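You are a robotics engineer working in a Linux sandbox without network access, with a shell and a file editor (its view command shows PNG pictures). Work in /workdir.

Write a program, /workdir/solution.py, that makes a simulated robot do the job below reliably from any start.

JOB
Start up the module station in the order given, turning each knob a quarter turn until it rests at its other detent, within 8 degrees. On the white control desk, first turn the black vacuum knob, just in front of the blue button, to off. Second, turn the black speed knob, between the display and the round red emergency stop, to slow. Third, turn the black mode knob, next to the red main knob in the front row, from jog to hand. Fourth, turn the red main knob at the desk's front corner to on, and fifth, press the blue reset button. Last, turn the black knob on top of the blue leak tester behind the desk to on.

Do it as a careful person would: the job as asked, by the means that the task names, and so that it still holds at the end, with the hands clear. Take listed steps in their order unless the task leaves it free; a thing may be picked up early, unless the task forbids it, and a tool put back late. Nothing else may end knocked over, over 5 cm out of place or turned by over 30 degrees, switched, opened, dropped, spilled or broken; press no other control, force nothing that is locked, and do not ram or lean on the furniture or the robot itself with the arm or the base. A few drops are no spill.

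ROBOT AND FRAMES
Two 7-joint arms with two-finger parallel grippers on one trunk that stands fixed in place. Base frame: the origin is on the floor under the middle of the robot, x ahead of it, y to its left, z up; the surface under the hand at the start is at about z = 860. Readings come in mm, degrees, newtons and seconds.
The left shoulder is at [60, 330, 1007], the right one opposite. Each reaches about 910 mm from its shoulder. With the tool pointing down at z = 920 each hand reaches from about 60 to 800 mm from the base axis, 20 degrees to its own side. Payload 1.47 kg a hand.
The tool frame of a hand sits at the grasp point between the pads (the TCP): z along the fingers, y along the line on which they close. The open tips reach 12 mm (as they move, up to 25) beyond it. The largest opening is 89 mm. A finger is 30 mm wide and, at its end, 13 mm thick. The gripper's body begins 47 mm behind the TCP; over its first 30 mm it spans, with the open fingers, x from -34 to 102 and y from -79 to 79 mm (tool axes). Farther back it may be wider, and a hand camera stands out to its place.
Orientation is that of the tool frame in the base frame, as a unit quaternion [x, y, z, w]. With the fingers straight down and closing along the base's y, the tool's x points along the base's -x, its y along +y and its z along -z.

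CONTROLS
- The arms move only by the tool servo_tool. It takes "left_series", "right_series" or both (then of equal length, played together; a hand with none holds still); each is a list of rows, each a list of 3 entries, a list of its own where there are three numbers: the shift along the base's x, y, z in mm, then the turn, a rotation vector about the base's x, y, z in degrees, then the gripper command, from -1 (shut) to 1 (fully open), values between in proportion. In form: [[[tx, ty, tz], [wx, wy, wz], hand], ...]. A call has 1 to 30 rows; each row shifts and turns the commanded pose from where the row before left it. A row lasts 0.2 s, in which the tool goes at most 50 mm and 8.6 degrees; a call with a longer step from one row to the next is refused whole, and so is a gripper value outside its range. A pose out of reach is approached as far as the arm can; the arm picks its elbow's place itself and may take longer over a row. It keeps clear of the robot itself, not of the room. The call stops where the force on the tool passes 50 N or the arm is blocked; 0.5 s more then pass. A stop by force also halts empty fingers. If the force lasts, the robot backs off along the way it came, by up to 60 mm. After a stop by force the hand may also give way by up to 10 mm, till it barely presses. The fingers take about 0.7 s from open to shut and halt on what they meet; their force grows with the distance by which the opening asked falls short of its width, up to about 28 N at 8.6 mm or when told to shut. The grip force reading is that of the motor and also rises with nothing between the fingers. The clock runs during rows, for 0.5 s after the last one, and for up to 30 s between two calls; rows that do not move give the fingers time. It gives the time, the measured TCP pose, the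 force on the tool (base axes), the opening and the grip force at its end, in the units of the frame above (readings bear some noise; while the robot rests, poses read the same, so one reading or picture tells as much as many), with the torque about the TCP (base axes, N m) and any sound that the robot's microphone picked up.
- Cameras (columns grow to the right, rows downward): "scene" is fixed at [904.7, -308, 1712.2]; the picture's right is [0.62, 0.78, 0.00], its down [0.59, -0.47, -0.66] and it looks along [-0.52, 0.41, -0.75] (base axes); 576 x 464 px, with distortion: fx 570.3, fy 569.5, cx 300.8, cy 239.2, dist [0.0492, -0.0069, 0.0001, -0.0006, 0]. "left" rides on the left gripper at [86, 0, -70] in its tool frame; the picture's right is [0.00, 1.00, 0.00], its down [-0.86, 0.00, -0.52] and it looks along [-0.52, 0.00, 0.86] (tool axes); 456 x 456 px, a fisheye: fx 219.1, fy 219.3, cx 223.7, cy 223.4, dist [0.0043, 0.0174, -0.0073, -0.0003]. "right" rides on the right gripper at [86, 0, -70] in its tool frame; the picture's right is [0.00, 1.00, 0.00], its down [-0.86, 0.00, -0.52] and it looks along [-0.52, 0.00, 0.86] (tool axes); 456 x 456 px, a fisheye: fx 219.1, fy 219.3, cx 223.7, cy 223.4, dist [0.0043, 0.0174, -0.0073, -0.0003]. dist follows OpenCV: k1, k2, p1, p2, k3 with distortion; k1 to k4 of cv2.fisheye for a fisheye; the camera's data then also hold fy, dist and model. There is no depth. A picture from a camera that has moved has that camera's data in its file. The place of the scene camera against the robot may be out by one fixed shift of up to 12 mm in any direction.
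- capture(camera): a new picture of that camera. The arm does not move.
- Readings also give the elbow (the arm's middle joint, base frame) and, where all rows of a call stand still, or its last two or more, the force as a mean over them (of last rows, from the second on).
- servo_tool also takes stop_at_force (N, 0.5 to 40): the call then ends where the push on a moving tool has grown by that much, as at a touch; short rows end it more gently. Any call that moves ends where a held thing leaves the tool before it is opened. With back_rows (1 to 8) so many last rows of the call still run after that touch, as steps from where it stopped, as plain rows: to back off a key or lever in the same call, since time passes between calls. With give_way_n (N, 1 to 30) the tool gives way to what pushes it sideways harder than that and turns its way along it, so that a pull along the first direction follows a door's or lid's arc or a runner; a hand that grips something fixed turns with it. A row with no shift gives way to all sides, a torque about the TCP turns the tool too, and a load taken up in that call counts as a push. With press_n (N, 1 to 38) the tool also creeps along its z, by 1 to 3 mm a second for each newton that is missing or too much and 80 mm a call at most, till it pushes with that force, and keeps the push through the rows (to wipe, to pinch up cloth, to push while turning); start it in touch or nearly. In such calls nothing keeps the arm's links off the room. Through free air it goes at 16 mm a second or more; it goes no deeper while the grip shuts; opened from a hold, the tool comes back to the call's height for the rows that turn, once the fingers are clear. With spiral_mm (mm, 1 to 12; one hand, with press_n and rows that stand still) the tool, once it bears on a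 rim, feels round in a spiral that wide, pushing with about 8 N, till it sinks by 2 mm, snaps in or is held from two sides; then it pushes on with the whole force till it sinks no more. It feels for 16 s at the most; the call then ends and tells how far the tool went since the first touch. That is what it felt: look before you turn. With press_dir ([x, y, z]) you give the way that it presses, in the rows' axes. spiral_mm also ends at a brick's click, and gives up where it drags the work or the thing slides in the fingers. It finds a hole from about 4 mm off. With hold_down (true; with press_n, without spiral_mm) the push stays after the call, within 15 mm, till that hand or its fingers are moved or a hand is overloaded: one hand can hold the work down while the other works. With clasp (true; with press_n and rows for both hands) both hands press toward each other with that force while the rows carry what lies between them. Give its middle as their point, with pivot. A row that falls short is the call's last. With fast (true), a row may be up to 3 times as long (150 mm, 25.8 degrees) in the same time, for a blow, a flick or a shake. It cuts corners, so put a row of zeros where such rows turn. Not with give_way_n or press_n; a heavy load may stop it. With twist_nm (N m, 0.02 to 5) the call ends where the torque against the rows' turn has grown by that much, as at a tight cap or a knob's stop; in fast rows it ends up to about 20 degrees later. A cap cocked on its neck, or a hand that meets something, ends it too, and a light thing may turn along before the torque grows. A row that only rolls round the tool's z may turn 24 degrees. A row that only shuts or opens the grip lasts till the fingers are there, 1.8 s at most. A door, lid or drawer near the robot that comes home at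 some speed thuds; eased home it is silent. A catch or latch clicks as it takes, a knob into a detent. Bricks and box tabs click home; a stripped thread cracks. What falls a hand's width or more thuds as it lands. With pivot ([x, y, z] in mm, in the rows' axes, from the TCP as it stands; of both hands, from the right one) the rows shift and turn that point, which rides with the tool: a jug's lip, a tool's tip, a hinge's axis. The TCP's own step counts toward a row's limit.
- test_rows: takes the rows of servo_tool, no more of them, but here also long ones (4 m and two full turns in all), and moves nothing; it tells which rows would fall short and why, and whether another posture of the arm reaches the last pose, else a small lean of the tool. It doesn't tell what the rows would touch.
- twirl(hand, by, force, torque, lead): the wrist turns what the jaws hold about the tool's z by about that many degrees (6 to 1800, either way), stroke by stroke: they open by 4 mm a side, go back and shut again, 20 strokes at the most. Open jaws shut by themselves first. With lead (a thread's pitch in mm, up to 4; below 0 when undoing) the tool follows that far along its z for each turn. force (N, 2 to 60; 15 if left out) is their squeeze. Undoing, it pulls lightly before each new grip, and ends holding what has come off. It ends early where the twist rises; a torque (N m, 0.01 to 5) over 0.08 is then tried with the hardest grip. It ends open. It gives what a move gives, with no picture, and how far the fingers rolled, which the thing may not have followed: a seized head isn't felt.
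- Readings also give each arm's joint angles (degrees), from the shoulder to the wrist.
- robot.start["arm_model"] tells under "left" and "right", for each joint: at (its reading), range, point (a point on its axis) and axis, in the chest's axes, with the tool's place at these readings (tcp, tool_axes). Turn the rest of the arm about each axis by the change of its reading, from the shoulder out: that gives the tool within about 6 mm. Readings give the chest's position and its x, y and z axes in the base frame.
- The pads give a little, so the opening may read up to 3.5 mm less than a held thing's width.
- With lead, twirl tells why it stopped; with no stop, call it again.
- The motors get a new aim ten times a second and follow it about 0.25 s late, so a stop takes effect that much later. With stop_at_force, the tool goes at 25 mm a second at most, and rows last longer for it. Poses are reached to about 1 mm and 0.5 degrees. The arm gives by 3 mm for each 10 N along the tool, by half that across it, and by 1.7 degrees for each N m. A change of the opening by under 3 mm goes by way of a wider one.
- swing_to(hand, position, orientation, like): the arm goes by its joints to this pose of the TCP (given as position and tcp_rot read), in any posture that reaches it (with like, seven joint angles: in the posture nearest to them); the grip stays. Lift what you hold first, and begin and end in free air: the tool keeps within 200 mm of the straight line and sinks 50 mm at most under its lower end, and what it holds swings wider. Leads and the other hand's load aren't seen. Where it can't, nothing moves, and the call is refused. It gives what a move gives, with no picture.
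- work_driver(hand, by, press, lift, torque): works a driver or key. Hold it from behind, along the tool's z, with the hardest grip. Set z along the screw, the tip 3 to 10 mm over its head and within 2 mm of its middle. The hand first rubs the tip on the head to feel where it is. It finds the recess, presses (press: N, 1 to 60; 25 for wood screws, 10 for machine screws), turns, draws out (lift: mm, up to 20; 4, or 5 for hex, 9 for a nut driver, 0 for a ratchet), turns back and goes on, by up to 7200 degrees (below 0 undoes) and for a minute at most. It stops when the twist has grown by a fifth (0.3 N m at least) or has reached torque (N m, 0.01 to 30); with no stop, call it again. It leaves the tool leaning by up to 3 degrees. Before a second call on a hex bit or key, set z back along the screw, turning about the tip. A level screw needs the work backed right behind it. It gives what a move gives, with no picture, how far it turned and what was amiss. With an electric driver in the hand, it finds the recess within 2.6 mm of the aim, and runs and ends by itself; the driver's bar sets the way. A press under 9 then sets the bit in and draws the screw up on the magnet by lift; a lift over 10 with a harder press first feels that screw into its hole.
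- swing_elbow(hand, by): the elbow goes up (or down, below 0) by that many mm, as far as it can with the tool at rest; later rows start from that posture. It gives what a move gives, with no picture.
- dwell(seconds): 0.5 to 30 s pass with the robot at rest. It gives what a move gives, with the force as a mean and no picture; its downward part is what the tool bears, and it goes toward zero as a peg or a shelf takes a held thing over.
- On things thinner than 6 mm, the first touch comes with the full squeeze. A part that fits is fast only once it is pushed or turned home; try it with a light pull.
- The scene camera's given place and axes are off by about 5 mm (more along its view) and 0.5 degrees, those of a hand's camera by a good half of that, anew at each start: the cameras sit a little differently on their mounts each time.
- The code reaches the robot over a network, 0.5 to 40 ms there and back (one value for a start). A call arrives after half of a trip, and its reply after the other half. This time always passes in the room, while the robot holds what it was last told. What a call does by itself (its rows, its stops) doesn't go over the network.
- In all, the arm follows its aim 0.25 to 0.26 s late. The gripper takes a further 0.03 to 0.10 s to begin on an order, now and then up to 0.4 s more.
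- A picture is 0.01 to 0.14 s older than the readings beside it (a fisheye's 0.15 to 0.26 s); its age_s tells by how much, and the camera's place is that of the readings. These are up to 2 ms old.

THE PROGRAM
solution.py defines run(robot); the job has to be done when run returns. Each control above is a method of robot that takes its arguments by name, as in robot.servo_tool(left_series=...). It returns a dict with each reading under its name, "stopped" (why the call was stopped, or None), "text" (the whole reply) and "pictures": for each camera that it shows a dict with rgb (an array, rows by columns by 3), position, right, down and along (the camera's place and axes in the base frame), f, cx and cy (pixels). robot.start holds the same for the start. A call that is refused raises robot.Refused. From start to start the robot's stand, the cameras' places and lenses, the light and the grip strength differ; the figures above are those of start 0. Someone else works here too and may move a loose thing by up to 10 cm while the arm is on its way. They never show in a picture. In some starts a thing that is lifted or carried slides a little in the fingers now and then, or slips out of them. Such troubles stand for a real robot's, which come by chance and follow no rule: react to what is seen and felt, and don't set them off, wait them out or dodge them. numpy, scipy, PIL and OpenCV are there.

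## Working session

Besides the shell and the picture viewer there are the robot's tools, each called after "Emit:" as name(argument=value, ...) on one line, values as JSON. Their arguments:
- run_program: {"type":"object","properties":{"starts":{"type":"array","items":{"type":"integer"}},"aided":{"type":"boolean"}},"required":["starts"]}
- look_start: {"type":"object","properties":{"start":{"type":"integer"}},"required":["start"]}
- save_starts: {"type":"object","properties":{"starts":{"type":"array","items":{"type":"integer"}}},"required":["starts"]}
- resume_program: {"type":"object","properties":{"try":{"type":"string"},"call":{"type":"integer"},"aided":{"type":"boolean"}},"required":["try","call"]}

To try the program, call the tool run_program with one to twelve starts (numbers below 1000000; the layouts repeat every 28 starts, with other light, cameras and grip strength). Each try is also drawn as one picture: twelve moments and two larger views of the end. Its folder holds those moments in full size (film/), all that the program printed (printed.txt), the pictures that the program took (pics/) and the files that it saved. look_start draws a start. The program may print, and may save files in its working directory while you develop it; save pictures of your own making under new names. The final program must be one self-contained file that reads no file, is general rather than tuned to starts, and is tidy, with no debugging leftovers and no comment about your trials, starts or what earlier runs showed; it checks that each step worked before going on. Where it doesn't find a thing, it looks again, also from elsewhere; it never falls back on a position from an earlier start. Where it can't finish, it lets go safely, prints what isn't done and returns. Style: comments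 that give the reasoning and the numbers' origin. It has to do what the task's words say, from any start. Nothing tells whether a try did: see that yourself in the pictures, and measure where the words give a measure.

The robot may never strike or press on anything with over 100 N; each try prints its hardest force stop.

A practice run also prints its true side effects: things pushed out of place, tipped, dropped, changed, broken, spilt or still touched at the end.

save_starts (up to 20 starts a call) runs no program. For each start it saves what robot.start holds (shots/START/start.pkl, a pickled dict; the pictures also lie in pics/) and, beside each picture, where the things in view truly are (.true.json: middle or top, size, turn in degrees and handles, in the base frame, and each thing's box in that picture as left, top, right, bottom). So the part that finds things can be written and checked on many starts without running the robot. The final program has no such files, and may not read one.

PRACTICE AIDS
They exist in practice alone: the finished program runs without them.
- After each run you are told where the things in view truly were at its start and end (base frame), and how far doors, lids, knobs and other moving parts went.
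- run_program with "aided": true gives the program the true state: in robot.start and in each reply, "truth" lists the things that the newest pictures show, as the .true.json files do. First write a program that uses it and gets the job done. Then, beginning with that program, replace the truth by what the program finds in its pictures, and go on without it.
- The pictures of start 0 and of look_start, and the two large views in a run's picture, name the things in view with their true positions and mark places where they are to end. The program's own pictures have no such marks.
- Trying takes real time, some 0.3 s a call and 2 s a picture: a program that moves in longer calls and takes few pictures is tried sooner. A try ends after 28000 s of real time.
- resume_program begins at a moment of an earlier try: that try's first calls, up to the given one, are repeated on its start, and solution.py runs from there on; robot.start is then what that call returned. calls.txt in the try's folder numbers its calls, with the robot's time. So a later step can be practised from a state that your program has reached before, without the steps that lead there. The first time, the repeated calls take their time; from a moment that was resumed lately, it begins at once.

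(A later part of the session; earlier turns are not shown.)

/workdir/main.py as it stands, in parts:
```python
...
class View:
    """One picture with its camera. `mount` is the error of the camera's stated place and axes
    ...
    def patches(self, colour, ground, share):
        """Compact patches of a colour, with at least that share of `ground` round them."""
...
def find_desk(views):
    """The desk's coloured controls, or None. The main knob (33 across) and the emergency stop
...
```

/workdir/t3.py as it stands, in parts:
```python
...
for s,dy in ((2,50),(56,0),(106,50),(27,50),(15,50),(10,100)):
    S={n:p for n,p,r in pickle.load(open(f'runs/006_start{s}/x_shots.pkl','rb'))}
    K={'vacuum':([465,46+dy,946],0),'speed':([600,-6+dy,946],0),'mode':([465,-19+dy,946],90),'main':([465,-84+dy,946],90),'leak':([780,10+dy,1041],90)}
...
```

```bash
cd /workdir && ls && wc -l main.py dev.py && cat main.py
```

```text
dev.py
e1.py
e2.py
e3.py
geo.py
lib.py
lib2.py
m1.py
m2.py
m3.py
main.py
mont.py
obs.pkl
p1.py
p2.py
pics
runs
shots
solution.py
start0
t1.py
t2.py
t3.py
t4.py
tab.py
v
  664 main.py
   27 dev.py
  691 total
"""Start up the module station: four desk knobs, the reset button, then the leak tester's knob.

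The left hand does all the work, since the tester is nearer to its shoulder and a tall tool
stands on the right. Controls are first found by colour and by where the job says they lie.
Each knob is then measured from close by, using the white stripe on its bar, gripped by the
bar, turned, and read again. Units are mm and degrees; headings count counter-clockwise from
the base's x.
"""

import itertools
from collections import namedtuple
from functools import cached_property, partial

import cv2
import numpy as np
from scipy.optimize import least_squares
from scipy.spatial.transform import Rotation
from scipy.special import ndtr

UP = np.array([0.0, 0.0, 1.0])

# A selector knob, as measured on the part: a bar of 34 x 9 on a hub of 33 diameter, with a
# white stripe along the pointing half of the bar's top.
KNOB_HEIGHT = 28.0      # top of the bar over the panel
HUB_DEPTH = 20.0        # top of the hub under the top of the bar
BAR_WIDTH = 9.0
STRIPE_START = 4.6      # from the knob's axis
STRIPE_WIDTH = 2.6

# The gripper, from its description.
FULL_OPENING = 89.0
TIP = 24.0              # nearly shut fingers end this far beyond the TCP
CAMERA = np.array([86.0, 0.0, -70.0])

WORK_OPENING = 30.0     # 10 mm of play on each side of a bar, yet clear of the neighbours
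HOVER = 65.0            # TCP back from a knob's top: the tips clear all controls by 25 or more
SEARCH_RADIUS = 28.0    # under half of the 65 between two knobs, so a neighbour is never taken
OVERTURN = 2.5          # past the detent; takes up the give of pads and wrist
ANGLE_TOLERANCE = 4.0   # half of what the job allows; the stripe reads to about 1.5
TOUCH_N = 8.0           # well over the force reading's noise, and harmless to a control
TWIST_NM = 0.5          # five times what a knob needs, so only a stop or a jam reaches it
ATTEMPTS = 3

# Close looks at a knob: the hand's heading from the desk's "away" (None: along the bar), how
# far the camera is brought over the knob, and the least lean. The stripe reads best from above
# or along the bar. The first three differ in roll and lean, which lays the camera's mounting
# error open; the others are spares.
LOOKS = ((150, 50, 20), (90, 50, 0), (None, 0, 0), (120, 70, 10), (90, 20, 0), (150, 20, 10),
         (45, 0, 0))

Patch = namedtuple("Patch", "view ray angle")
Sighting = namedtuple("Sighting", "view pixel pointer")
Desk = namedtuple("Desk", "reset main stop")


class Failed(Exception):
    """A step can't be done."""


def direction(heading):
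    return np.array([np.cos(np.radians(heading)), np.sin(np.radians(heading)), 0.0])


def heading_of(vector):
    return np.degrees(np.arctan2(vector[1], vector[0]))


def wrap(angle):
    return (angle + 180.0) % 360.0 - 180.0


# ------------------------------------------------------------------------------------ seeing

class View:
    """One picture with its camera. `mount` is the error of the camera's stated place and axes
    (shift and rotation vector, in its own axes). The left hand's views all share one such
    array, so refining it corrects them together."""

    def __init__(self, picture, mount=None):
        self.rgb = np.asarray(picture["rgb"], np.float32)
        self.stated_place = np.asarray(picture["position"], float)
        self.stated_axes = np.array([picture[k] for k in ("right", "down", "along")], float).T
        self.focal = np.array([picture["f"], picture.get("fy", picture["f"])], float)
        self.centre = np.array([picture["cx"], picture["cy"]], float)
        self.dist = np.asarray(picture.get("dist", np.zeros(5)), float)
        self.fisheye = picture.get("model") == "fisheye"
        self.mount = np.zeros(6) if mount is None else mount

    @property
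    def place(self):
        return self.stated_place + self.stated_axes @ self.mount[:3]

    @property
    def axes(self):
        return self.stated_axes @ Rotation.from_rotvec(self.mount[3:], degrees=True).as_matrix()

    def project(self, points):
        """Pixels of points in the base frame. Only the hands' fisheyes are used this way."""
        x, y, z = np.moveaxis((points - self.place) @ self.axes, -1, 0)
        radius = np.hypot(x, y) + 1e-9
        angle = np.arctan2(radius, z)
        scale = angle * np.polyval([*self.dist[3::-1], 1.0], angle ** 2) / radius
        return np.stack([x * scale, y * scale], -1) * self.focal + self.centre

    def sample(self, image, points):
        """The image's values at a two-dimensional array of points."""
        pixels = self.project(points).astype(np.float32)
        return cv2.remap(image, pixels[..., 0], pixels[..., 1], cv2.INTER_CUBIC)

    def ray(self, pixel):
        undistort = cv2.fisheye.undistortPoints if self.fisheye else cv2.undistortPoints
        flat = ((pixel - self.centre) / self.focal).reshape(1, 1, 2)
        way = self.axes @ np.append(undistort(flat, np.eye(3), self.dist), 1.0)
        return way / np.linalg.norm(way)

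    @cached_property
    def colours(self):
        """Masks of the colours that matter, by ratios, so that exposure has little effect."""
        rgb = cv2.GaussianBlur(self.rgb, (0, 0), 0.7)
        # Bench, floor, robot and desk are near grey, so their median shows the colour cast.
        lit = rgb[(rgb.min(-1) > 40) & (rgb.max(-1) < 240)]
        grey = np.median(lit, axis=0) if len(lit) else np.full(3, 128.0)
        # The small offset keeps the grain in black areas from passing as colour.
        rgb = rgb * grey.mean() / grey + 4.0
        r, g, b = np.moveaxis(rgb, -1, 0)
        return {
            "red": (r > 1.7 * g) & (r > 1.7 * b) & (r > 45),
            "yellow": (g > 1.45 * b) & (r > 1.45 * b) & (g > 0.7 * r) & (g > 55),
            "blue": (b > 1.45 * r) & (b > 1.12 * g) & (b > 50),
            "white": rgb.min(-1) > np.maximum(0.75 * rgb.max(-1), grey.mean()),
            "black": (rgb.max(-1) < 0.7 * grey.mean()) & (b < 1.3 * r),
        }

    def patches(self, colour, ground, share):
        """Compact patches of a colour, with at least that share of `ground` round them."""
        mask = self.colours[colour].astype(np.uint8)
        _, _, stats, middles = cv2.connectedComponentsWithStats(mask)
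        rows, columns = np.indices(mask.shape)
        found = []
        for (_, _, width, height, area), middle in zip(stats[1:], middles[1:]):
            slender = max(width, height) > 2.5 * min(width, height)
            if area < 12 or area < 0.35 * width * height or slender:
                continue
            radius = np.sqrt(area / np.pi)
            distance = np.hypot(columns - middle[0], rows - middle[1])
            ring = (distance > radius + 1) & (distance < 2 * radius + 3)
            if ring.any() and self.colours[ground][ring].mean() >= share:
                found.append(Patch(self, self.ray(middle), 2 * radius / self.focal[0]))
        return found


def meeting_point(patches):
    """The point nearest to the patches' rays."""
    across = [np.eye(3) - np.outer(p.ray, p.ray) for p in patches]
    return np.linalg.solve(sum(across), sum(a @ p.view.place for a, p in zip(across, patches)))


def find_things(views, colour, ground, share, diameters):
    """Middles of the things of that colour and size that two or more views agree on, the best
    supported first."""
    def fits(patch, point):
        offset = point - patch.view.place
        depth = offset @ patch.ray
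        # A camera's stated place is off by some mm, and its axes by up to a degree (0.018).
        return (np.linalg.norm(offset - depth * patch.ray) < 5 + 0.018 * depth
                and diameters[0] < patch.angle * depth < diameters[1])

    patches = [p for view in views for p in view.patches(colour, ground, share)]
    groups = []
    for one, other in itertools.combinations(patches, 2):
        # Rays under 10 degrees apart give too poor a depth.
        if one.view is not other.view and one.ray @ other.ray < np.cos(np.radians(10)):
            point = meeting_point([one, other])
            if fits(one, point) and fits(other, point):
                groups.append([p for p in patches if fits(p, point)])
    things = []
    for group in sorted(groups, key=len, reverse=True):
        point = meeting_point(group)
        if all(np.linalg.norm(point - known) > 30 for known in things):
            things.append(point)
    return things


def find_blue_buttons(views):
    """The reset button is a blue cap of 22 on the white desk."""
    return find_things(views, "blue", "white", 0.15, (13, 34))


def find_desk(views):
    """The desk's coloured controls, or None. The main knob (33 across) and the emergency stop
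    (40) are both red on yellow, about as high as the blue button and within a hand's span of
    it and of each other; the main knob is the one in front."""
    reds = find_things(views, "red", "yellow", 0.03, (20, 55))
    for reset in find_blue_buttons(views):
        near = [p for p in reds if np.linalg.norm(p - reset) < 220 and abs(p[2] - reset[2]) < 55]
        if len(near) >= 2 and 80 < np.linalg.norm(near[0] - near[1]) < 180:
            return Desk(reset, *sorted(near[:2], key=lambda p: p[0]))
    return None


def find_stripe(view, image, guess, headings):
    """The best place near the guess, at its height, for a knob's top with its pointer at one
    of the headings: (top, pointer), or None if nothing looks like it."""
    cell = 0.5
    reach, rim = int(SEARCH_RADIUS / cell), int(16 / cell)
    line = np.arange(-reach - rim, reach + rim + 1) * cell
    x, y = np.meshgrid(line, line, indexing="ij")
    level = guess + np.stack([x, y, np.zeros_like(x)], -1)
    plan = view.sample(image, level)
    white = max(np.percentile(plan, 99.5), 1.0)
    plan /= white

    # The shiny bezel can pass for a stripe, but then no dark hub lies beneath.
    disc = (np.hypot(x, y) <= 14)[reach:-reach, reach:-reach].astype(np.float32)
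    beneath = view.sample(image, level - HUB_DEPTH * UP) / white
    hub = cv2.filter2D(beneath, -1, disc / disc.sum())[rim:-rim, rim:-rim]

    def on_bar(pointer, lengthwise, sideways):
        """The brightness at these spots of the bar's top, for every place of the knob."""
        spots = [a * direction(pointer) + s * direction(pointer + 90)
                 for a in lengthwise for s in sideways]
        corners = rim + np.round(np.array(spots)[:, :2] / cell).astype(int)
        return np.array([plan[i:i + 2 * reach + 1, j:j + 2 * reach + 1] for i, j in corners])

    stripe, tail = range(6, 15, 2), range(-14, 2, 3)
    candidates = []
    for pointer in headings:
        light = on_bar(pointer, stripe, [0]).min(0)
        dark = np.max([on_bar(pointer, stripe, [-3]).mean(0), on_bar(pointer, stripe, [3]).mean(0),
                       on_bar(pointer, tail, [-2, 0, 2]).max(0)], axis=0)
        contrast = (light - dark) / (np.abs(light) + 0.2)
        score = contrast - 2 * hub
        at = np.unravel_index(score.argmax(), score.shape)
        candidates.append((score[at], contrast[at], pointer, at))
    _, contrast, pointer, (i, j) = max(candidates)
    # A sharp stripe has a contrast of about 0.7; blur can halve that, grain gives under 0.1.
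    return (level[i + rim, j + rim], pointer) if contrast > 0.2 else None


def read_knob(view, guess, headings):
    """A knob's (top, pointer) in one view, at the guess's height, or None. A blurred stripe is
    fitted to the bar's top. Only its inner end is used for the place, as the outer one can
    merge with the white desk."""
    # In 2G - R the red bar is as dark as a black one, and white stays white.
    image = np.maximum(2 * view.rgb[..., 1] - view.rgb[..., 0], 0)
    found = find_stripe(view, image, guess, headings)
    if found is None:
        return None
    top, pointer = found
    along, across = np.meshgrid(np.arange(-7.5, 9.6, 0.5), np.arange(-2.75, 2.8, 0.5))

    def misfit(values, seen):
        ahead, aside, slope, blur, floor, gain = values
        off = across - aside - slope * along
        band = ndtr((off + STRIPE_WIDTH / 2) / blur) - ndtr((off - STRIPE_WIDTH / 2) / blur)
        return (floor + gain * band * ndtr((along - ahead) / blur) - seen).ravel()

    for _ in range(2):
        forward, left = direction(pointer), direction(pointer + 90)
        start = top + STRIPE_START * forward
        seen = view.sample(image, start + along[..., None] * forward + across[..., None] * left)
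        fit = least_squares(misfit, [0, 0, 0, 0.8, 0.1, 1], args=(seen / max(seen.max(), 1.0),),
                            bounds=([-4, -2, -0.3, 0.2, 0, 0.2], [4, 2, 0.3, 2.5, 0.7, 4]))
        ahead, aside, slope = fit.x[:3]
        pointer += np.degrees(np.arctan(slope))
        top = start + ahead * forward + aside * left - STRIPE_START * direction(pointer)
    return top, pointer


def adjust(mount, knobs):
    """Fit the camera's mount (in place) and the knobs' tops to all sightings. `knobs` lists
    (top, sightings). Gives the last knob's top and its sightings' misses in pixels."""
    def misses(values):
        mount[:] = values[:6]
        return np.array([s.view.project(top) - s.pixel
                         for top, (_, sightings) in zip(values[6:].reshape(-1, 3), knobs)
                         for s in sightings])

    def weighted(values):
        # A stripe reads to half a pixel; the mount is stated to about 3 mm and 0.4 degrees.
        return np.r_[misses(values).ravel() / 0.5, values[:3] / 3.0, values[3:6] / 0.4]

    fit = least_squares(weighted, np.concatenate([mount] + [top for top, _ in knobs]),
                        loss="soft_l1")
    return fit.x[-3:], np.linalg.norm(misses(fit.x), axis=1)[-len(knobs[-1][1]):]


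# ------------------------------------------------------------------------------------ moving

class Hand:
    """Moves one hand. Every move starts from the measured pose and is checked against it,
    because the arm settles up to 3 mm off, and falls short without a stop when stretched."""

    def __init__(self, robot, side):
        self.robot, self.side = robot, side
        self.reading = robot.start
        self.opening = FULL_OPENING
        self.clicked = False

        model = robot.start["arm_model"][side]
        joints = np.array(model["point"], float)
        self.shoulder = robot.start["chest position"] + joints[1] @ robot.start["chest axes"]
        self.span = np.linalg.norm(joints[3] - joints[1]) + np.linalg.norm(joints[5] - joints[3])
        # From the wrist's joint, the TCP lies so far along the tool and so far beside that.
        wrist_to_tcp = model["tcp"] - joints[5]
        self.length = np.linalg.norm(model["tcp"] - joints[6]) + abs(
            (joints[6] - joints[5]) @ model["axis"][6])
        self.crank = np.sqrt(max(wrist_to_tcp @ wrist_to_tcp - self.length ** 2, 0.0))
< truncated lines 339-388 >
...def error(self, position, orientation):
        return (position - self.position,
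                (orientation * self.orientation.inv()).as_rotvec(degrees=True))

    def try_move(self, position, orientation, within=5.0, **limits):
        """Go to a pose, correcting up to three times. False if stopped or left well short."""
        for _ in range(4):
            if not self.play(*self.error(position, orientation), **limits):
                return False
            shift, turn = map(np.linalg.norm, self.error(position, orientation))
            if shift < within and turn < 1.5:
                return True
        return shift < within + 2.0 and turn < 2.0

    def move(self, position, orientation, **limits):
        if not self.try_move(position, orientation, **limits):
            reason = self.reading["stopped"] or "it falls short"
            raise Failed(f"the {self.side} hand can't get to {np.round(position)}: {reason}")

    def back_off(self, distance):
        return self.play(-distance * self.orientation.apply(UP), step=15.0)


# ----------------------------------------------------------------------------------- the job

class Station:
    """The steps of the start-up, and what has been learnt about the station so far."""

    def __init__(self, robot):
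        self.robot = robot
        self.hand = Hand(robot, "left")
        self.home = self.hand.position, self.hand.orientation
        self.mount = np.zeros(6)
        self.measured = []      # (top, sightings) of the knobs so far, for the mount's sake
        self.first_views = [View(picture) for picture in robot.start["pictures"].values()]
        self.desk_views = []
        self.desk = None
        self.away = 0.0         # heading from the desk's front to its back

    def capture(self):
        return View(self.robot.capture(camera="left")["pictures"]["left"], self.mount)

    def look_from(self, position, orientation):
        self.hand.move(position, orientation)
        return self.capture()

    # The desk as a whole

    def park_right_hand(self):
        """High and in front of its own shoulder, it is out of the left arm's way."""
        right = Hand(self.robot, "right")
        height = max(right.position[2], right.shoulder[2] + 250)
        right.move(np.array([right.shoulder[0] + 240, right.shoulder[1], height]),
                   right.orientation)

    def survey_desk(self):
        """Find the desk from afar, then place its coloured controls from 170 above."""
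        views = list(self.first_views)
        desk = find_desk(views)
        # The fingers may hide a control, so sweep sideways at the hand's starting height.
        for y in (30.0, 300.0, -100.0, 160.0):
            if desk is None:
                views.append(self.look_from(np.array([330.0, y, self.home[0][2]]), self.home[1]))
                desk = find_desk(views)
        if desk is None:
            raise Failed("the control desk is not to be seen")

        middle = np.mean(desk, axis=0)
        for heading, offset in ((0, [-40, 10, 170]), (90, [10, -30, 170]), (90, [-50, 20, 200])):
            orientation = self.hand.facing(middle, heading, 0)
            position = middle + offset - orientation.apply(CAMERA)
            self.desk_views.append(self.look_from(position, orientation))
            self.desk = find_desk(self.desk_views)
            if self.desk is not None:
                break
        else:
            self.desk = find_desk(views + self.desk_views) or desk
        # The emergency stop sits behind the main knob, to within a few degrees.
        self.away = heading_of(self.desk.stop - self.desk.main)

    def desk_knob_guess(self, name):
        """Where the job's words put a knob's top. The front row runs left from the main knob,
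        by the mode knob, to the vacuum knob in front of the blue button. The speed knob is
        beside the emergency stop, halfway to the blue button's column, where the display is."""
        reset, main, stop = self.desk
        left = direction(self.away + 90)
        row = left * ((reset - main) @ left)
        x, y, _ = {"main": main, "mode": main + row / 2, "vacuum": main + row,
                   "speed": stop + row / 2}[name]
        # A knob's patch of colour is centred at about half its height.
        return np.array([x, y, main[2] + KNOB_HEIGHT / 2])

    # Knobs

    def hover_pose(self, top, heading, lean, over=0.0):
        """The tool aimed at a knob from HOVER back, moved by `over` to bring the camera above."""
        orientation = self.hand.facing(top, heading, lean)
        return top - HOVER * orientation.apply(UP) + over * direction(heading), orientation

    def grip_pose(self, top, heading, lean):
        """Upright, the tips go 12 down the bar's 20. Leaning, one corner hangs lower, so they
        go less deep. The tool's axis crosses the knob's halfway down what the pads cover."""
        orientation = self.hand.facing(top, heading, lean)
        depth = 12.0 - 9.0 * np.sin(np.radians(lean))
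        return top - depth / 2 * UP + (depth / 2 - TIP) * orientation.apply(UP), orientation

    def lean_for(self, top):
        """The least lean that brings a knob within reach. Beyond 40 degrees the pads can no
        longer get down both sides of the bar."""
        for lean in range(41):
            if all(self.hand.reaches(*pose(top, self.away, lean))
                   for pose in (self.grip_pose, self.hover_pose)):
                return lean
        raise Failed("the knob is out of reach")

    def look_at_knob(self, top, pointer, look):
        """One close look. Gives a sighting of the knob near `top`, or None."""
        heading, over, lean = look
        heading = pointer if heading is None else self.away + heading
        view = self.look_from(*self.hover_pose(top, heading, max(lean, self.lean_for(top)), over))
        # The bezels' two ticks are at "away" and at "left", and a pointer stays between them.
        found = read_knob(view, top, self.away + np.arange(-18, 109, 6))
        return found and Sighting(view, view.project(found[0]), found[1])

    def measure_knob(self, guess):
        """The knob's (top, pointer) once three looks agree on it, else None."""
        self.hand.opening = WORK_OPENING
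        top, pointer, sightings = guess, self.away, []
        for look in LOOKS:
            sighting = self.look_at_knob(top, pointer, look)
            if sighting is None:
                continue
            sightings.append(sighting)
            agreed = max(([s for s in sightings if abs(s.pointer - other.pointer) < 5]
                          for other in sightings), key=len)
            while len(agreed) >= 2:
                before = self.mount.copy()
                fitted, misses = adjust(self.mount, self.measured + [(top, agreed)])
                # Three pixels are under 2 mm here. A far different height is another thing.
                if misses.max() < 3 and abs(fitted[2] - guess[2]) < 20:
                    top, pointer = fitted, float(np.median([s.pointer for s in agreed]))
                    break
                self.mount[:] = before
                del agreed[misses.argmax()]
            if len(agreed) >= 3:
                self.measured.append((top, agreed))
                return top, pointer
        return None

    def stroke(self, top, pointer, target):
        """Grip the bar, roll the hand till the bar is at the target, let go and back off."""
        hand, lean = self.hand, self.lean_for(top)
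        slant = np.sin(np.radians(lean))
        position, orientation = self.grip_pose(top, pointer, lean)
        hand.move(*self.hover_pose(top, pointer, lean))
        if hand.try_move(position, orientation, within=1.2, stop_at_force=TOUCH_N):
            # Slanted pads meet a wider bar. Asking for 6 less than that squeezes with 20 N.
            asked = BAR_WIDTH + 8.0 * slant - 6.0
            hand.set_opening(asked)
            if asked + 1.5 < hand.read("opening") < asked + 14.0:
                # The lean stays as it is, since the arm has no reach to swing it round; the
                # slanted pads then creep up the bar, which a slow sinking counters.
                end = hand.facing(top, target + OVERTURN * np.sign(target - pointer), lean)
                roll = (end * orientation.inv()).as_rotvec(degrees=True)
                hand.play(-8.0 * slant * UP, roll, turn_step=5.0, twist_nm=TWIST_NM)
            hand.set_opening(WORK_OPENING)
        hand.back_off(HOVER - TIP)

    def rests_at(self, top, target):
        """Whether the knob, let go of, is seen to point at the target."""
        for look in ((None, 0, 0), (90, 50, 0), (150, 50, 20)):
            sighting = self.look_at_knob(top, target, look)
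            if sighting and abs(sighting.pointer - target) <= ANGLE_TOLERANCE:
                return True
        return False

    def turn_knob(self, top, pointer):
        """Turn a measured knob to its other detent: from "away" to "left" or the reverse."""
        target = pointer + (90.0 if pointer < self.away + 45 else -90.0)
        for _ in range(ATTEMPTS):
            self.stroke(top, pointer, target)
            if self.rests_at(top, target):
                return
            found = self.measure_knob(top)
            if found is None:
                raise Failed("the knob can't be read after turning it")
            top, pointer = found
            if abs(pointer - target) <= ANGLE_TOLERANCE:
                return
        raise Failed(f"the knob stays {abs(pointer - target):.0f} degrees from its detent")

    def turn_desk_knob(self, name):
        found = self.measure_knob(self.desk_knob_guess(name))
        if found is None:
            self.rise()
            self.first_views, self.desk_views = [self.capture()], []
            self.survey_desk()
            found = self.measure_knob(self.desk_knob_guess(name))
        if found is None:
            raise Failed(f"the {name} knob is not to be seen")
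        self.turn_knob(*found)

    def turn_tester_knob(self):
        """The knob is the black thing on blue behind the desk that is wider than a push button
        (22) and bears a stripe. The hand seeks it from 230 or more above the desk, well over
        the tester, and on the blue button's side, away from the tall tool."""
        self.rise()
        reset, ahead, left = self.desk.reset, direction(self.away), direction(self.away + 90)
        views, tried = list(self.first_views), []
        for number, (forward, aside, height, heading) in enumerate((
                (60, 0, 230, 90), (60, 0, 230, 155), (110, 60, 250, 125), (0, 0, 270, 45))):
            position = reset + forward * ahead + aside * left + height * UP
            self.hand.opening = FULL_OPENING
            views.append(self.look_from(
                position, self.hand.facing(position, self.away + heading, 30)))
            if number == 0:
                continue
            for middle in find_things(views, "black", "blue", 0.3, (28, 55)):
                behind = (middle - self.desk.stop) @ ahead > 60
                if not behind or not 0 < middle[2] - reset[2] < 180 or any(
                        np.linalg.norm(middle - other) < 10 for other in tried):
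                    continue
                tried.append(middle)
                found = self.measure_knob(middle + KNOB_HEIGHT / 2 * UP)
                if found is not None:
                    self.turn_knob(*found)
                    return
        raise Failed("the leak tester's knob is not to be seen")

    # The reset button

    def measure_button(self):
        """The blue cap's middle, from fresh close looks with the camera's mount now known."""
        guess, views = self.desk.reset, []
        for heading, over in ((90, 70), (90, 0), (150, 50), (0, 0)):
            # Hover as over a knob, whose top is higher than the cap.
            views.append(self.look_from(*self.hover_pose(
                guess + KNOB_HEIGHT / 2 * UP, self.away + heading, 0, over)))
            for middle in find_blue_buttons(views):
                if np.linalg.norm(middle - guess) < SEARCH_RADIUS:
                    return middle
        raise Failed("the reset button is not to be seen")

    def press_reset(self):
        """Press with shut fingers, their thin side toward the display just behind the button."""
        hand = self.hand
        hand.opening = 0.0
        for _ in range(ATTEMPTS):
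            cap = self.measure_button()
            orientation = hand.facing(cap, self.away + 90, 0)
            hand.move(cap + HOVER * UP, orientation)
            hand.clicked = False
            pressed = False
            if hand.try_move(cap + (TIP + 10) * UP, orientation, 1.5, stop_at_force=TOUCH_N):
                # The cap's spring is soft, so the touch comes at the end of its 4 of travel.
                # Another 4 asked of the yielding arm hold it there with some 6 N more.
                if not hand.play(-22 * UP, step=2.0, stop_at_force=TOUCH_N):
                    hand.play(-4 * UP, step=2.0)
                    sunk = cap[2] - (hand.position[2] - TIP)
                    pressed = hand.clicked or (hand.read("ft_force")[2] > 4 and 1 < sunk < 6)
            hand.back_off(HOVER - TIP)
            if pressed:
                return
        raise Failed("the reset button neither clicked nor went down")

    # Getting clear

    def rise(self):
        """From over the desk, go straight up to where the hand may lean freely."""
        x, y, _ = self.hand.position
        self.hand.move(np.array([x, y, self.desk.reset[2] + 130]), self.hand.orientation)

    def withdraw(self):
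        """Let go, draw back along the fingers, and return to the starting pose."""
        hand = self.hand
        if hand.opening < WORK_OPENING:
            hand.set_opening(WORK_OPENING)
        if hand.position[2] < self.home[0][2] - 50:
            hand.back_off(40.0)
        hand.move(*self.home)


def run(robot):
    station = Station(robot)
    steps = [
        ("vacuum knob to off", partial(station.turn_desk_knob, "vacuum")),
        ("speed knob to slow", partial(station.turn_desk_knob, "speed")),
        ("mode knob to hand", partial(station.turn_desk_knob, "mode")),
        ("main knob to on", partial(station.turn_desk_knob, "main")),
        ("press reset", station.press_reset),
        ("leak tester to on", station.turn_tester_knob),
    ]
    try:
        station.park_right_hand()
        station.survey_desk()
        # The order matters, so a step that fails ends the job.
        while steps:
            name, step = steps[0]
            step()
            print("Done:", name)
            del steps[0]
    except (Failed, robot.Refused) as reason:
        print(f"Stopped, because {reason}. Not done:", ", ".join(name for name, _ in steps))
    try:
        station.withdraw()
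    except (Failed, robot.Refused) as reason:
        print(f"The hand is not back at rest, because {reason}.")
```

```bash
cd /workdir && cat dev.py && cat mont.py && cat geo.py && cat t1.py && ls runs && ls runs/006_start2 && cat shots/0/pics/*left*.true.json | head -150
```

```text
# ---- development log
_run = run
def run(robot):
    import time
    log = open("log.txt", "w")
    def say(*a): print(*a, file=log, flush=True)
    class Spy:
        start = robot.start; Refused = robot.Refused
        def capture(s, **k): return robot.capture(**k)
        def servo_tool(s, **k):
            r = robot.servo_tool(**k); h = "left" if "left_series" in k else "right"; rows = k[h + "_series"]
            say(r["t"], h[0], len(rows), np.sum([x[0] for x in rows], 0).round(1), np.sum([x[1] for x in rows], 0).round(0), "->", r[h + "_position"], "F", r[h + "_ft_force"], "Tz", r[h + "_torque"][2], "op", r[h + "_opening"], "q4,7", r[h + "_joint angles"][3::3], r.get("heard", ""), (r["stopped"] or "")[:70])
            return r
    def spy(owner, name, show):
        f = getattr(owner, name) if owner else globals()[name]
        def g(*a, **k):
            r = f(*a, **k); say("   #", name, show(a, r)); return r
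        setattr(owner, name, g) if owner else globals().__setitem__(name, g)
    rd = lambda r: r and (r[0].round(1).tolist(), round(float(r[1]), 1))
    spy(None, "read_knob", lambda a, r: (a[1].round(1).tolist(), rd(r)))
    spy(None, "adjust", lambda a, r: (a[0].round(2).tolist(), r[0].round(1).tolist(), r[1].round(1).tolist()))
    spy(None, "find_things", lambda a, r: (len(a[0]), a[1], [p.round().tolist() for p in r]))
    spy(Station, "measure_knob", lambda a, r: rd(r))
    spy(Station, "measure_button", lambda a, r: r.round(1).tolist())
    spy(Station, "stroke", lambda a, r: (a[0].lean_for(a[1]), round(a[2], 1), round(a[3], 1)))
    _run(Spy())
import sys,cv2,numpy as np
out=sys.argv[1]; cols=int(sys.argv[2]); sc=float(sys.argv[3])
ims=[cv2.imread(f) for f in sys.argv[4:]]
ims=[cv2.resize(i,None,fx=sc,fy=sc,interpolation=cv2.INTER_CUBIC if sc>1 else cv2.INTER_AREA) for i in ims]
h=max(i.shape[0] for i in ims); w=max(i.shape[1] for i in ims)
rows=(len(ims)+cols-1)//cols
M=np.zeros((rows*h,cols*w,3),np.uint8)
for k,i in enumerate(ims): M[k//cols*h:k//cols*h+i.shape[0],k%cols*w:k%cols*w+i.shape[1]]=i
cv2.imwrite(out,M)
import numpy as np, cv2, pickle
def project(pic,P):
    P=np.asarray(P,float); d=P-np.asarray(pic['position'])
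    x=d@np.asarray(pic['right']); y=d@np.asarray(pic['down']); z=d@np.asarray(pic['along']); k=pic['dist']
    if pic['model']=='fisheye':
        r=np.hypot(x,y)+1e-9; t=np.arctan2(r,z); t2=t*t
        s=t*(1+t2*(k[0]+t2*(k[1]+t2*(k[2]+t2*k[3]))))/r; u,v=x*s,y*s
    else:
        x=x/z;y=y/z;r2=x*x+y*y; s=1+r2*(k[0]+r2*(k[1]+r2*k[4]))
        u=x*s+2*k[2]*x*y+k[3]*(r2+2*x*x); v=y*s+k[2]*(r2+2*y*y)+2*k[3]*x*y
    return np.stack([pic['f']*u+pic['cx'],pic['fy']*v+pic['cy']],-1)
def ray(pic,uv):
    K=np.array([[pic['f'],0,pic['cx']],[0,pic['fy'],pic['cy']],[0,0,1]]); p=np.array(uv,float).reshape(-1,1,2)
    n=(cv2.fisheye.undistortPoints if pic['model']=='fisheye' else cv2.undistortPoints)(p,K,np.asarray(pic['dist'],float)).reshape(-1,2)
    d=n[:,:1]*pic['right']+n[:,1:]*pic['down']+pic['along']; return d/np.linalg.norm(d,axis=1,keepdims=True)
def tri(obs):
    A=0;b=0
    for pic,uv in obs:
        d=ray(pic,uv)[0]; M=np.eye(3)-np.outer(d,d); A=A+M; b=b+M@pic['position']
    return np.linalg.solve(A,b)
def onz(pic,uv,z):
    d=ray(pic,uv)[0]; return pic['position']+d*(z-pic['position'][2])/d[2]
def ortho(pic,c,half,res):
    g=np.arange(-half,half+1e-6,res); X,Y=np.meshgrid(c[0]+g,c[1]+g,indexing='ij')
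    uv=project(pic,np.stack([X,Y,np.full_like(X,c[2])],-1)).astype(np.float32)
    return cv2.remap(pic['rgb'],uv[...,0],uv[...,1],cv2.INTER_CUBIC)
from p1 import *
import json,glob,pickle
sh=[]
for s in sorted(int(x.split('/')[1]) for x in glob.glob('shots/*')):
    st=pickle.load(open(f'shots/{s}/start.pkl','rb'))
    T={t['name']:np.array(t['centre']) for c in ('scene','left','right') for t in json.load(open(f'shots/{s}/pics/000_{c}.true.json'))['things']}
    r=find_desk([View(p) for p in st['pictures'].values()])
    g=st['pictures']['left']['rgb'].astype(np.float32).mean(-1)[150:300,100:350]
    a=cv2.GaussianBlur(g,(0,0),.8); b=cv2.GaussianBlur(g,(0,0),2); c=cv2.GaussianBlur(g,(0,0),5)
    sh.append((round(float((a-b).std()/(b-c).std()),2),s,int(np.percentile(g,90))))
    e=None if r is None else np.array([r[0]-T['reset button'],r[1]-T['main switch'],r[2]-(T['reset button']+[41,-129,21])])
    if e is None or np.abs(e).max()>14: print(s,None if e is None else e.round().tolist())
print(sorted(sh))
003_start3
004_start3
006_start10
006_start106
006_start15
006_start2
006_start27
006_start56
calls.txt
film
film.png
pics
printed.txt
solution.py
x_T1.png
x_T2.png
x_T3.png
x_T4.png
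x_T5.png
x_T6.png
x_T7.png
x_V1.png
x_V2.png
x_V3.png
x_main_a.png
x_main_b.png
x_mode_a.png
x_mode_b.png
x_reset_a.png
x_reset_b.png
x_reset_c.png
x_shots.pkl
x_speed_a.png
x_speed_b.png
x_vacuum_a.png
x_vacuum_b.png
{"time_s": 0.0, "things": [{"name": "vacuum switch", "centre": [465.0, 46.0, 927.0], "handles": [[465.0, 46.0, 935.0]], "moves": "turns", "axis": [0.0, 0.0, -1.0], "pivot": [465.0, 46.0, 915.0], "now": 90.0, "shut_open": [0.0, 90.0], "box": [178, 221, 192, 240]}, {"name": "speed switch", "centre": [600.0, -6.0, 927.0], "handles": [[600.0, -6.0, 935.0]], "moves": "turns", "axis": [0.0, 0.0, -1.0], "pivot": [600.0, -6.0, 915.0], "now": 90.0, "shut_open": [0.0, 90.0], "box": [165, 266, 177, 282]}, {"name": "mode switch", "centre": [465.0, -19.0, 927.0], "handles": [[465.0, -19.0, 935.0]], "moves": "turns", "axis": [0.0, 0.0, -1.0], "pivot": [465.0, -19.0, 915.0], "now": 0.0, "shut_open": [0.0, 90.0], "box": [148, 221, 165, 235]}, {"name": "main switch", "centre": [465.0, -84.0, 927.0], "handles": [[465.0, -84.0, 935.0]], "moves": "turns", "axis": [0.0, 0.0, -1.0], "pivot": [465.0, -84.0, 915.0], "now": 0.0, "shut_open": [0.0, 90.0], "box": [122, 221, 139, 234]}, {"name": "reset button", "centre": [547.0, 50.0, 923.0], "handles": [[547.0, 50.0, 927.0]], "moves": "slides", "axis": [0.0, 0.0, -1.0], "now": -0.0, "shut_open": [0.0, 4.0], "box": [185, 252, 195, 261]}, {"name": "leak tester switch", "centre": [780.0, 10.0, 1022.0], "handles": [[780.0, 10.0, 1030.0]], "moves": "turns", "axis": [0.0, 0.0, -1.0], "pivot": [780.0, 10.0, 1010.0], "now": 0.0, "shut_open": [0.0, 90.0], "box": [173, 335, 187, 346]}, {"name": "battery pack", "centre": [682.0, -210.0, 1124.0], "size": [42.0, 50.0, 55.0], "yaw": -90.0, "tilt": 0, "foot_top_z": [1096.0, 1151.0]}, {"name": "teal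 pack release button", "centre": [680.0, -233.0, 1125.0], "handles": [[680.0, -236.0, 1133.0]], "moves": "turns", "axis": [-1.0, 0.0, 0.0], "pivot": [680.0, -232.0, 1110.0], "now": -0.0, "shut_open": [0.0, 8.0]}, {"name": "swing across button", "centre": [465.0, 105.0, 923.0], "handles": [[465.0, 105.0, 927.0]], "moves": "slides", "axis": [0.0, 0.0, -1.0], "now": -0.0, "shut_open": [0.0, 4.0], "box": [206, 223, 217, 234]}, {"name": "lower button", "centre": [465.0, 160.0, 923.0], "handles": [[465.0, 160.0, 927.0]], "moves": "slides", "axis": [0.0, 0.0, -1.0], "now": -0.0, "shut_open": [0.0, 4.0], "box": [231, 223, 242, 234]}, {"name": "jog front button", "centre": [465.0, 267.0, 923.0], "handles": [[465.0, 267.0, 927.0]], "moves": "slides", "axis": [0.0, 0.0, -1.0], "now": -0.0, "shut_open": [0.0, 4.0], "box": [279, 223, 288, 233]}, {"name": "jog right button", "centre": [498.0, 214.0, 923.0], "handles": [[498.0, 214.0, 927.0]], "moves": "slides", "axis": [0.0, 0.0, -1.0], "now": -0.0, "shut_open": [0.0, 4.0], "box": [254, 236, 264, 246]}, {"name": "emergency stop button", "centre": [588.0, -79.0, 944.0], "handles": [[588.0, -79.0, 951.0]], "moves": "slides", "axis": [0.0, 0.0, -1.0], "now": 0.0, "shut_open": [0.0, 8.0], "box": [134, 264, 149, 281]}, {"name": "cordless nutrunner", "centre": [680.0, -210.0, 986.0], "size": [52.0, 56.0, 240.0], "yaw": -90.0, "tilt": 0, "foot_top_z": [866.0, 1106.0], "box": [71, 293, 106, 335]}, {"name": "knurled nut", "centre": [510.0, -275.0, 901.0], "size": [28.0, 28.0, 23.0], "yaw": -90.0, "tilt": 0, "foot_top_z": [889.0, 912.0], "box": [73, 233, 83, 244]}, {"name": "swing square button", "centre": [535.0, 105.0, 923.0], "handles": [[535.0, 105.0, 927.0]], "moves": "slides", "axis": [0.0, 0.0, -1.0], "now": -0.0, "shut_open": [0.0, 4.0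], "box": [207, 249, 217, 258]}]}
```

```bash
cd /workdir && sed -n 318,392p main.py
```

```text
    def orientation(self):
        return Rotation.from_quat(self.read("tcp_rot"))

    def facing(self, place, heading, lean):
        """The orientation that points down, leaning away from the shoulder, with the pads
        parallel to a level line of that heading and the camera behind."""
        outward = direction(heading_of(place - self.shoulder))
        z = np.sin(np.radians(lean)) * outward - np.cos(np.radians(lean)) * UP
        y = np.cross(direction(heading), z)
        y /= np.linalg.norm(y)
        return Rotation.from_matrix(np.c_[np.cross(y, z), y, z])

    def reaches(self, position, orientation):
        """Whether the wrist stays within 97.5 % of the arm's span, which leaves the elbow bent
        by 25 degrees."""
        z = orientation.apply(UP)
        offset = position - self.length * z - self.shoulder
        beside = np.linalg.norm(np.cross(offset, z)) - self.crank
        return np.hypot(offset @ z, beside) < 0.975 * self.span

    def play(self, shift=(0, 0, 0), turn=(0, 0, 0), step=30.0, turn_step=8.0, **limits):
        """Shift and turn evenly, then rest for a row, so that the picture that may follow is
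        of a still arm. False if the call was stopped."""
        count = int(max(1, np.ceil(np.linalg.norm(shift) / step),
                        np.ceil(np.linalg.norm(turn) / turn_step)))
        grip = float(2 * self.opening / FULL_OPENING - 1)
        rows = [[np.divide(shift, count).tolist(), np.divide(turn, count).tolist(), grip]] * count
        rows.append([[0, 0, 0], [0, 0, 0], grip])
        for first in range(0, len(rows), 30):
            series = {f"{self.side}_series": rows[first:first + 30]}
            self.reading = self.robot.servo_tool(**series, **limits)
            self.clicked |= "click" in str(self.reading.get("heard"))
            if self.reading["stopped"]:
                return False
        return True

    def set_opening(self, opening):
        self.opening = opening
        self.play()

    def error(self, position, orientation):
        return (position - self.position,
                (orientation * self.orientation.inv()).as_rotvec(degrees=True))

    def try_move(self, position, orientation, within=5.0, **limits):
        """Go to a pose, correcting up to three times. False if stopped or left well short."""
        for _ in range(4):
            if not self.play(*self.error(position, orientation), **limits):
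                return False
            shift, turn = map(np.linalg.norm, self.error(position, orientation))
            if shift < within and turn < 1.5:
                return True
        return shift < within + 2.0 and turn < 2.0

    def move(self, position, orientation, **limits):
        if not self.try_move(position, orientation, **limits):
            reason = self.reading["stopped"] or "it falls short"
            raise Failed(f"the {self.side} hand can't get to {np.round(position)}: {reason}")

    def back_off(self, distance):
        return self.play(-distance * self.orientation.apply(UP), step=15.0)


# ----------------------------------------------------------------------------------- the job

class Station:
    """The steps of the start-up, and what has been learnt about the station so far."""

    def __init__(self, robot):
        self.robot = robot
        self.hand = Hand(robot, "left")
        self.home = self.hand.position, self.hand.orientation
        self.mount = np.zeros(6)
        self.measured = []      # (top, sightings) of the knobs so far, for the mount's sake
        self.first_views = [View(picture) for picture in robot.start["pictures"].values()]
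```

```bash
cd /workdir && cat > t5.py <<'E'
from main import *
import json,glob,pickle
bad=0
for s in sorted(int(x.split('/')[1]) for x in glob.glob('shots/*')):
    st=pickle.load(open(f'shots/{s}/start.pkl','rb'))
    T={t['name']:np.array(t['centre']) for c in ('scene','left','right') for t in json.load(open(f'shots/{s}/pics/000_{c}.true.json'))['things']}
    r=find_desk([View(p) for p in st['pictures'].values()])
    e=None if r is None else np.array([r[0]-T['reset button'],r[1]-T['main switch'],r[2]-(T['reset button']+[41,-129,21])])
    if e is None or np.abs(e).max()>12: print(s,None if e is None else e.round().tolist())
E
python t5.py; python - <<'E'
import pickle,numpy as np,cv2
from main import *
for s in (2,56,106,27,15,10):
    sh=pickle.load(open(f'runs/006_start{s}/x_shots.pkl','rb'))
    d={n:p for n,p,r in sh}
    print(s,[(n,np.round(p['position']).tolist()) for n,p,r in sh if n[0] in 'VT'])
    vs=[View(d[n]) for n in ('V1','V2','V3')]
    for v in vs: print('   ',len(v.patches('red','yellow',.03)),len(v.patches('blue','white',.15)))
E
```

```text
11 None
26 [[-5.0, -4.0, 9.0], [-5.0, -2.0, 8.0], [-11.0, -4.0, 14.0]]
100 [[8.0, 4.0, -15.0], [5.0, -1.0, -20.0], [9.0, -0.0, -11.0]]
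119 [[4.0, 4.0, -10.0], [0.0, 0.0, -14.0], [2.0, 1.0, -5.0]]
2 [('V1', [493.0, 24.0, 1100.0]), ('V2', [534.0, -5.0, 1100.0]), ('V3', [474.0, -6.0, 1100.0]), ('T1', [547.0, 61.0, 1216.0]), ('T2', [608.0, 42.0, 1228.0]), ('T3', [767.0, 49.0, 1214.0]), ('T4', [701.0, 4.0, 1178.0]), ('T5', [713.0, -1.0, 1153.0]), ('T6', [639.0, 76.0, 1113.0]), ('T7', [708.0, 0.0, 1166.0])]
    2 1
    2 2
    2 1
56 [('V1', [492.0, -25.0, 1102.0]), ('V2', [534.0, -54.0, 1100.0]), ('V3', [474.0, -56.0, 1099.0]), ('T1', [532.0, -6.0, 1204.0]), ('T2', [609.0, 3.0, 1225.0]), ('T3', [756.0, 36.0, 1201.0]), ('T4', [703.0, -30.0, 1176.0]), ('T5', [716.0, -37.0, 1151.0]), ('T6', [640.0, 30.0, 1114.0]), ('T7', [708.0, -46.0, 1167.0])]
    2 1
    2 1
    1 2
106 [('V1', [495.0, 26.0, 1101.0]), ('V2', [532.0, -5.0, 1099.0]), ('V3', [472.0, -5.0, 1099.0]), ('T1', [544.0, 60.0, 1215.0]), ('T2', [606.0, 39.0, 1225.0]), ('T3', [765.0, 48.0, 1214.0]), ('T4', [699.0, 2.0, 1177.0]), ('T5', [713.0, -2.0, 1152.0]), ('T6', [638.0, 76.0, 1111.0]), ('T7', [706.0, -1.0, 1163.0])]
    2 1
    2 1
    2 2
27 [('V1', [493.0, 26.0, 1100.0]), ('V2', [533.0, -5.0, 1100.0]), ('V3', [474.0, -5.0, 1099.0]), ('T1', [546.0, 61.0, 1215.0]), ('T2', [606.0, 41.0, 1226.0]), ('T3', [766.0, 49.0, 1215.0]), ('T4', [700.0, 3.0, 1179.0]), ('T5', [714.0, -3.0, 1153.0]), ('T6', [638.0, 77.0, 1112.0]), ('T7', [708.0, 0.0, 1165.0])]
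    3 1
    2 2
    2 1
15 [('V1', [491.0, 26.0, 1098.0]), ('V2', [532.0, -4.0, 1100.0]), ('V3', [472.0, -6.0, 1100.0]), ('T1', [546.0, 61.0, 1216.0]), ('T2', [606.0, 40.0, 1226.0]), ('T3', [766.0, 48.0, 1216.0]), ('T4', [699.0, 2.0, 1178.0]), ('T5', [713.0, -3.0, 1153.0]), ('T6', [637.0, 78.0, 1114.0]), ('T7', [706.0, -1.0, 1166.0])]
    1 2
    2 2
    1 1
10 [('V1', [494.0, 75.0, 1100.0]), ('V2', [533.0, 45.0, 1100.0]), ('V3', [474.0, 45.0, 1099.0]), ('T1', [546.0, 110.0, 1215.0]), ('T2', [608.0, 89.0, 1226.0]), ('T3', [765.0, 92.0, 1215.0]), ('T4', [700.0, 48.0, 1176.0]), ('T5', [715.0, 42.0, 1150.0]), ('T6', [637.0, 123.0, 1110.0]), ('T7', [707.0, 45.0, 1162.0])]
    2 1
    2 3
    2 1
```

```bash
cd /workdir && python mont.py v/a.png 3 1 runs/006_start15/x_V1.png runs/006_start15/x_V2.png runs/006_start15/x_V3.png runs/006_start106/x_T1.png runs/006_start106/x_T2.png runs/006_start106/x_T3.png
```

```text
(no output)
```

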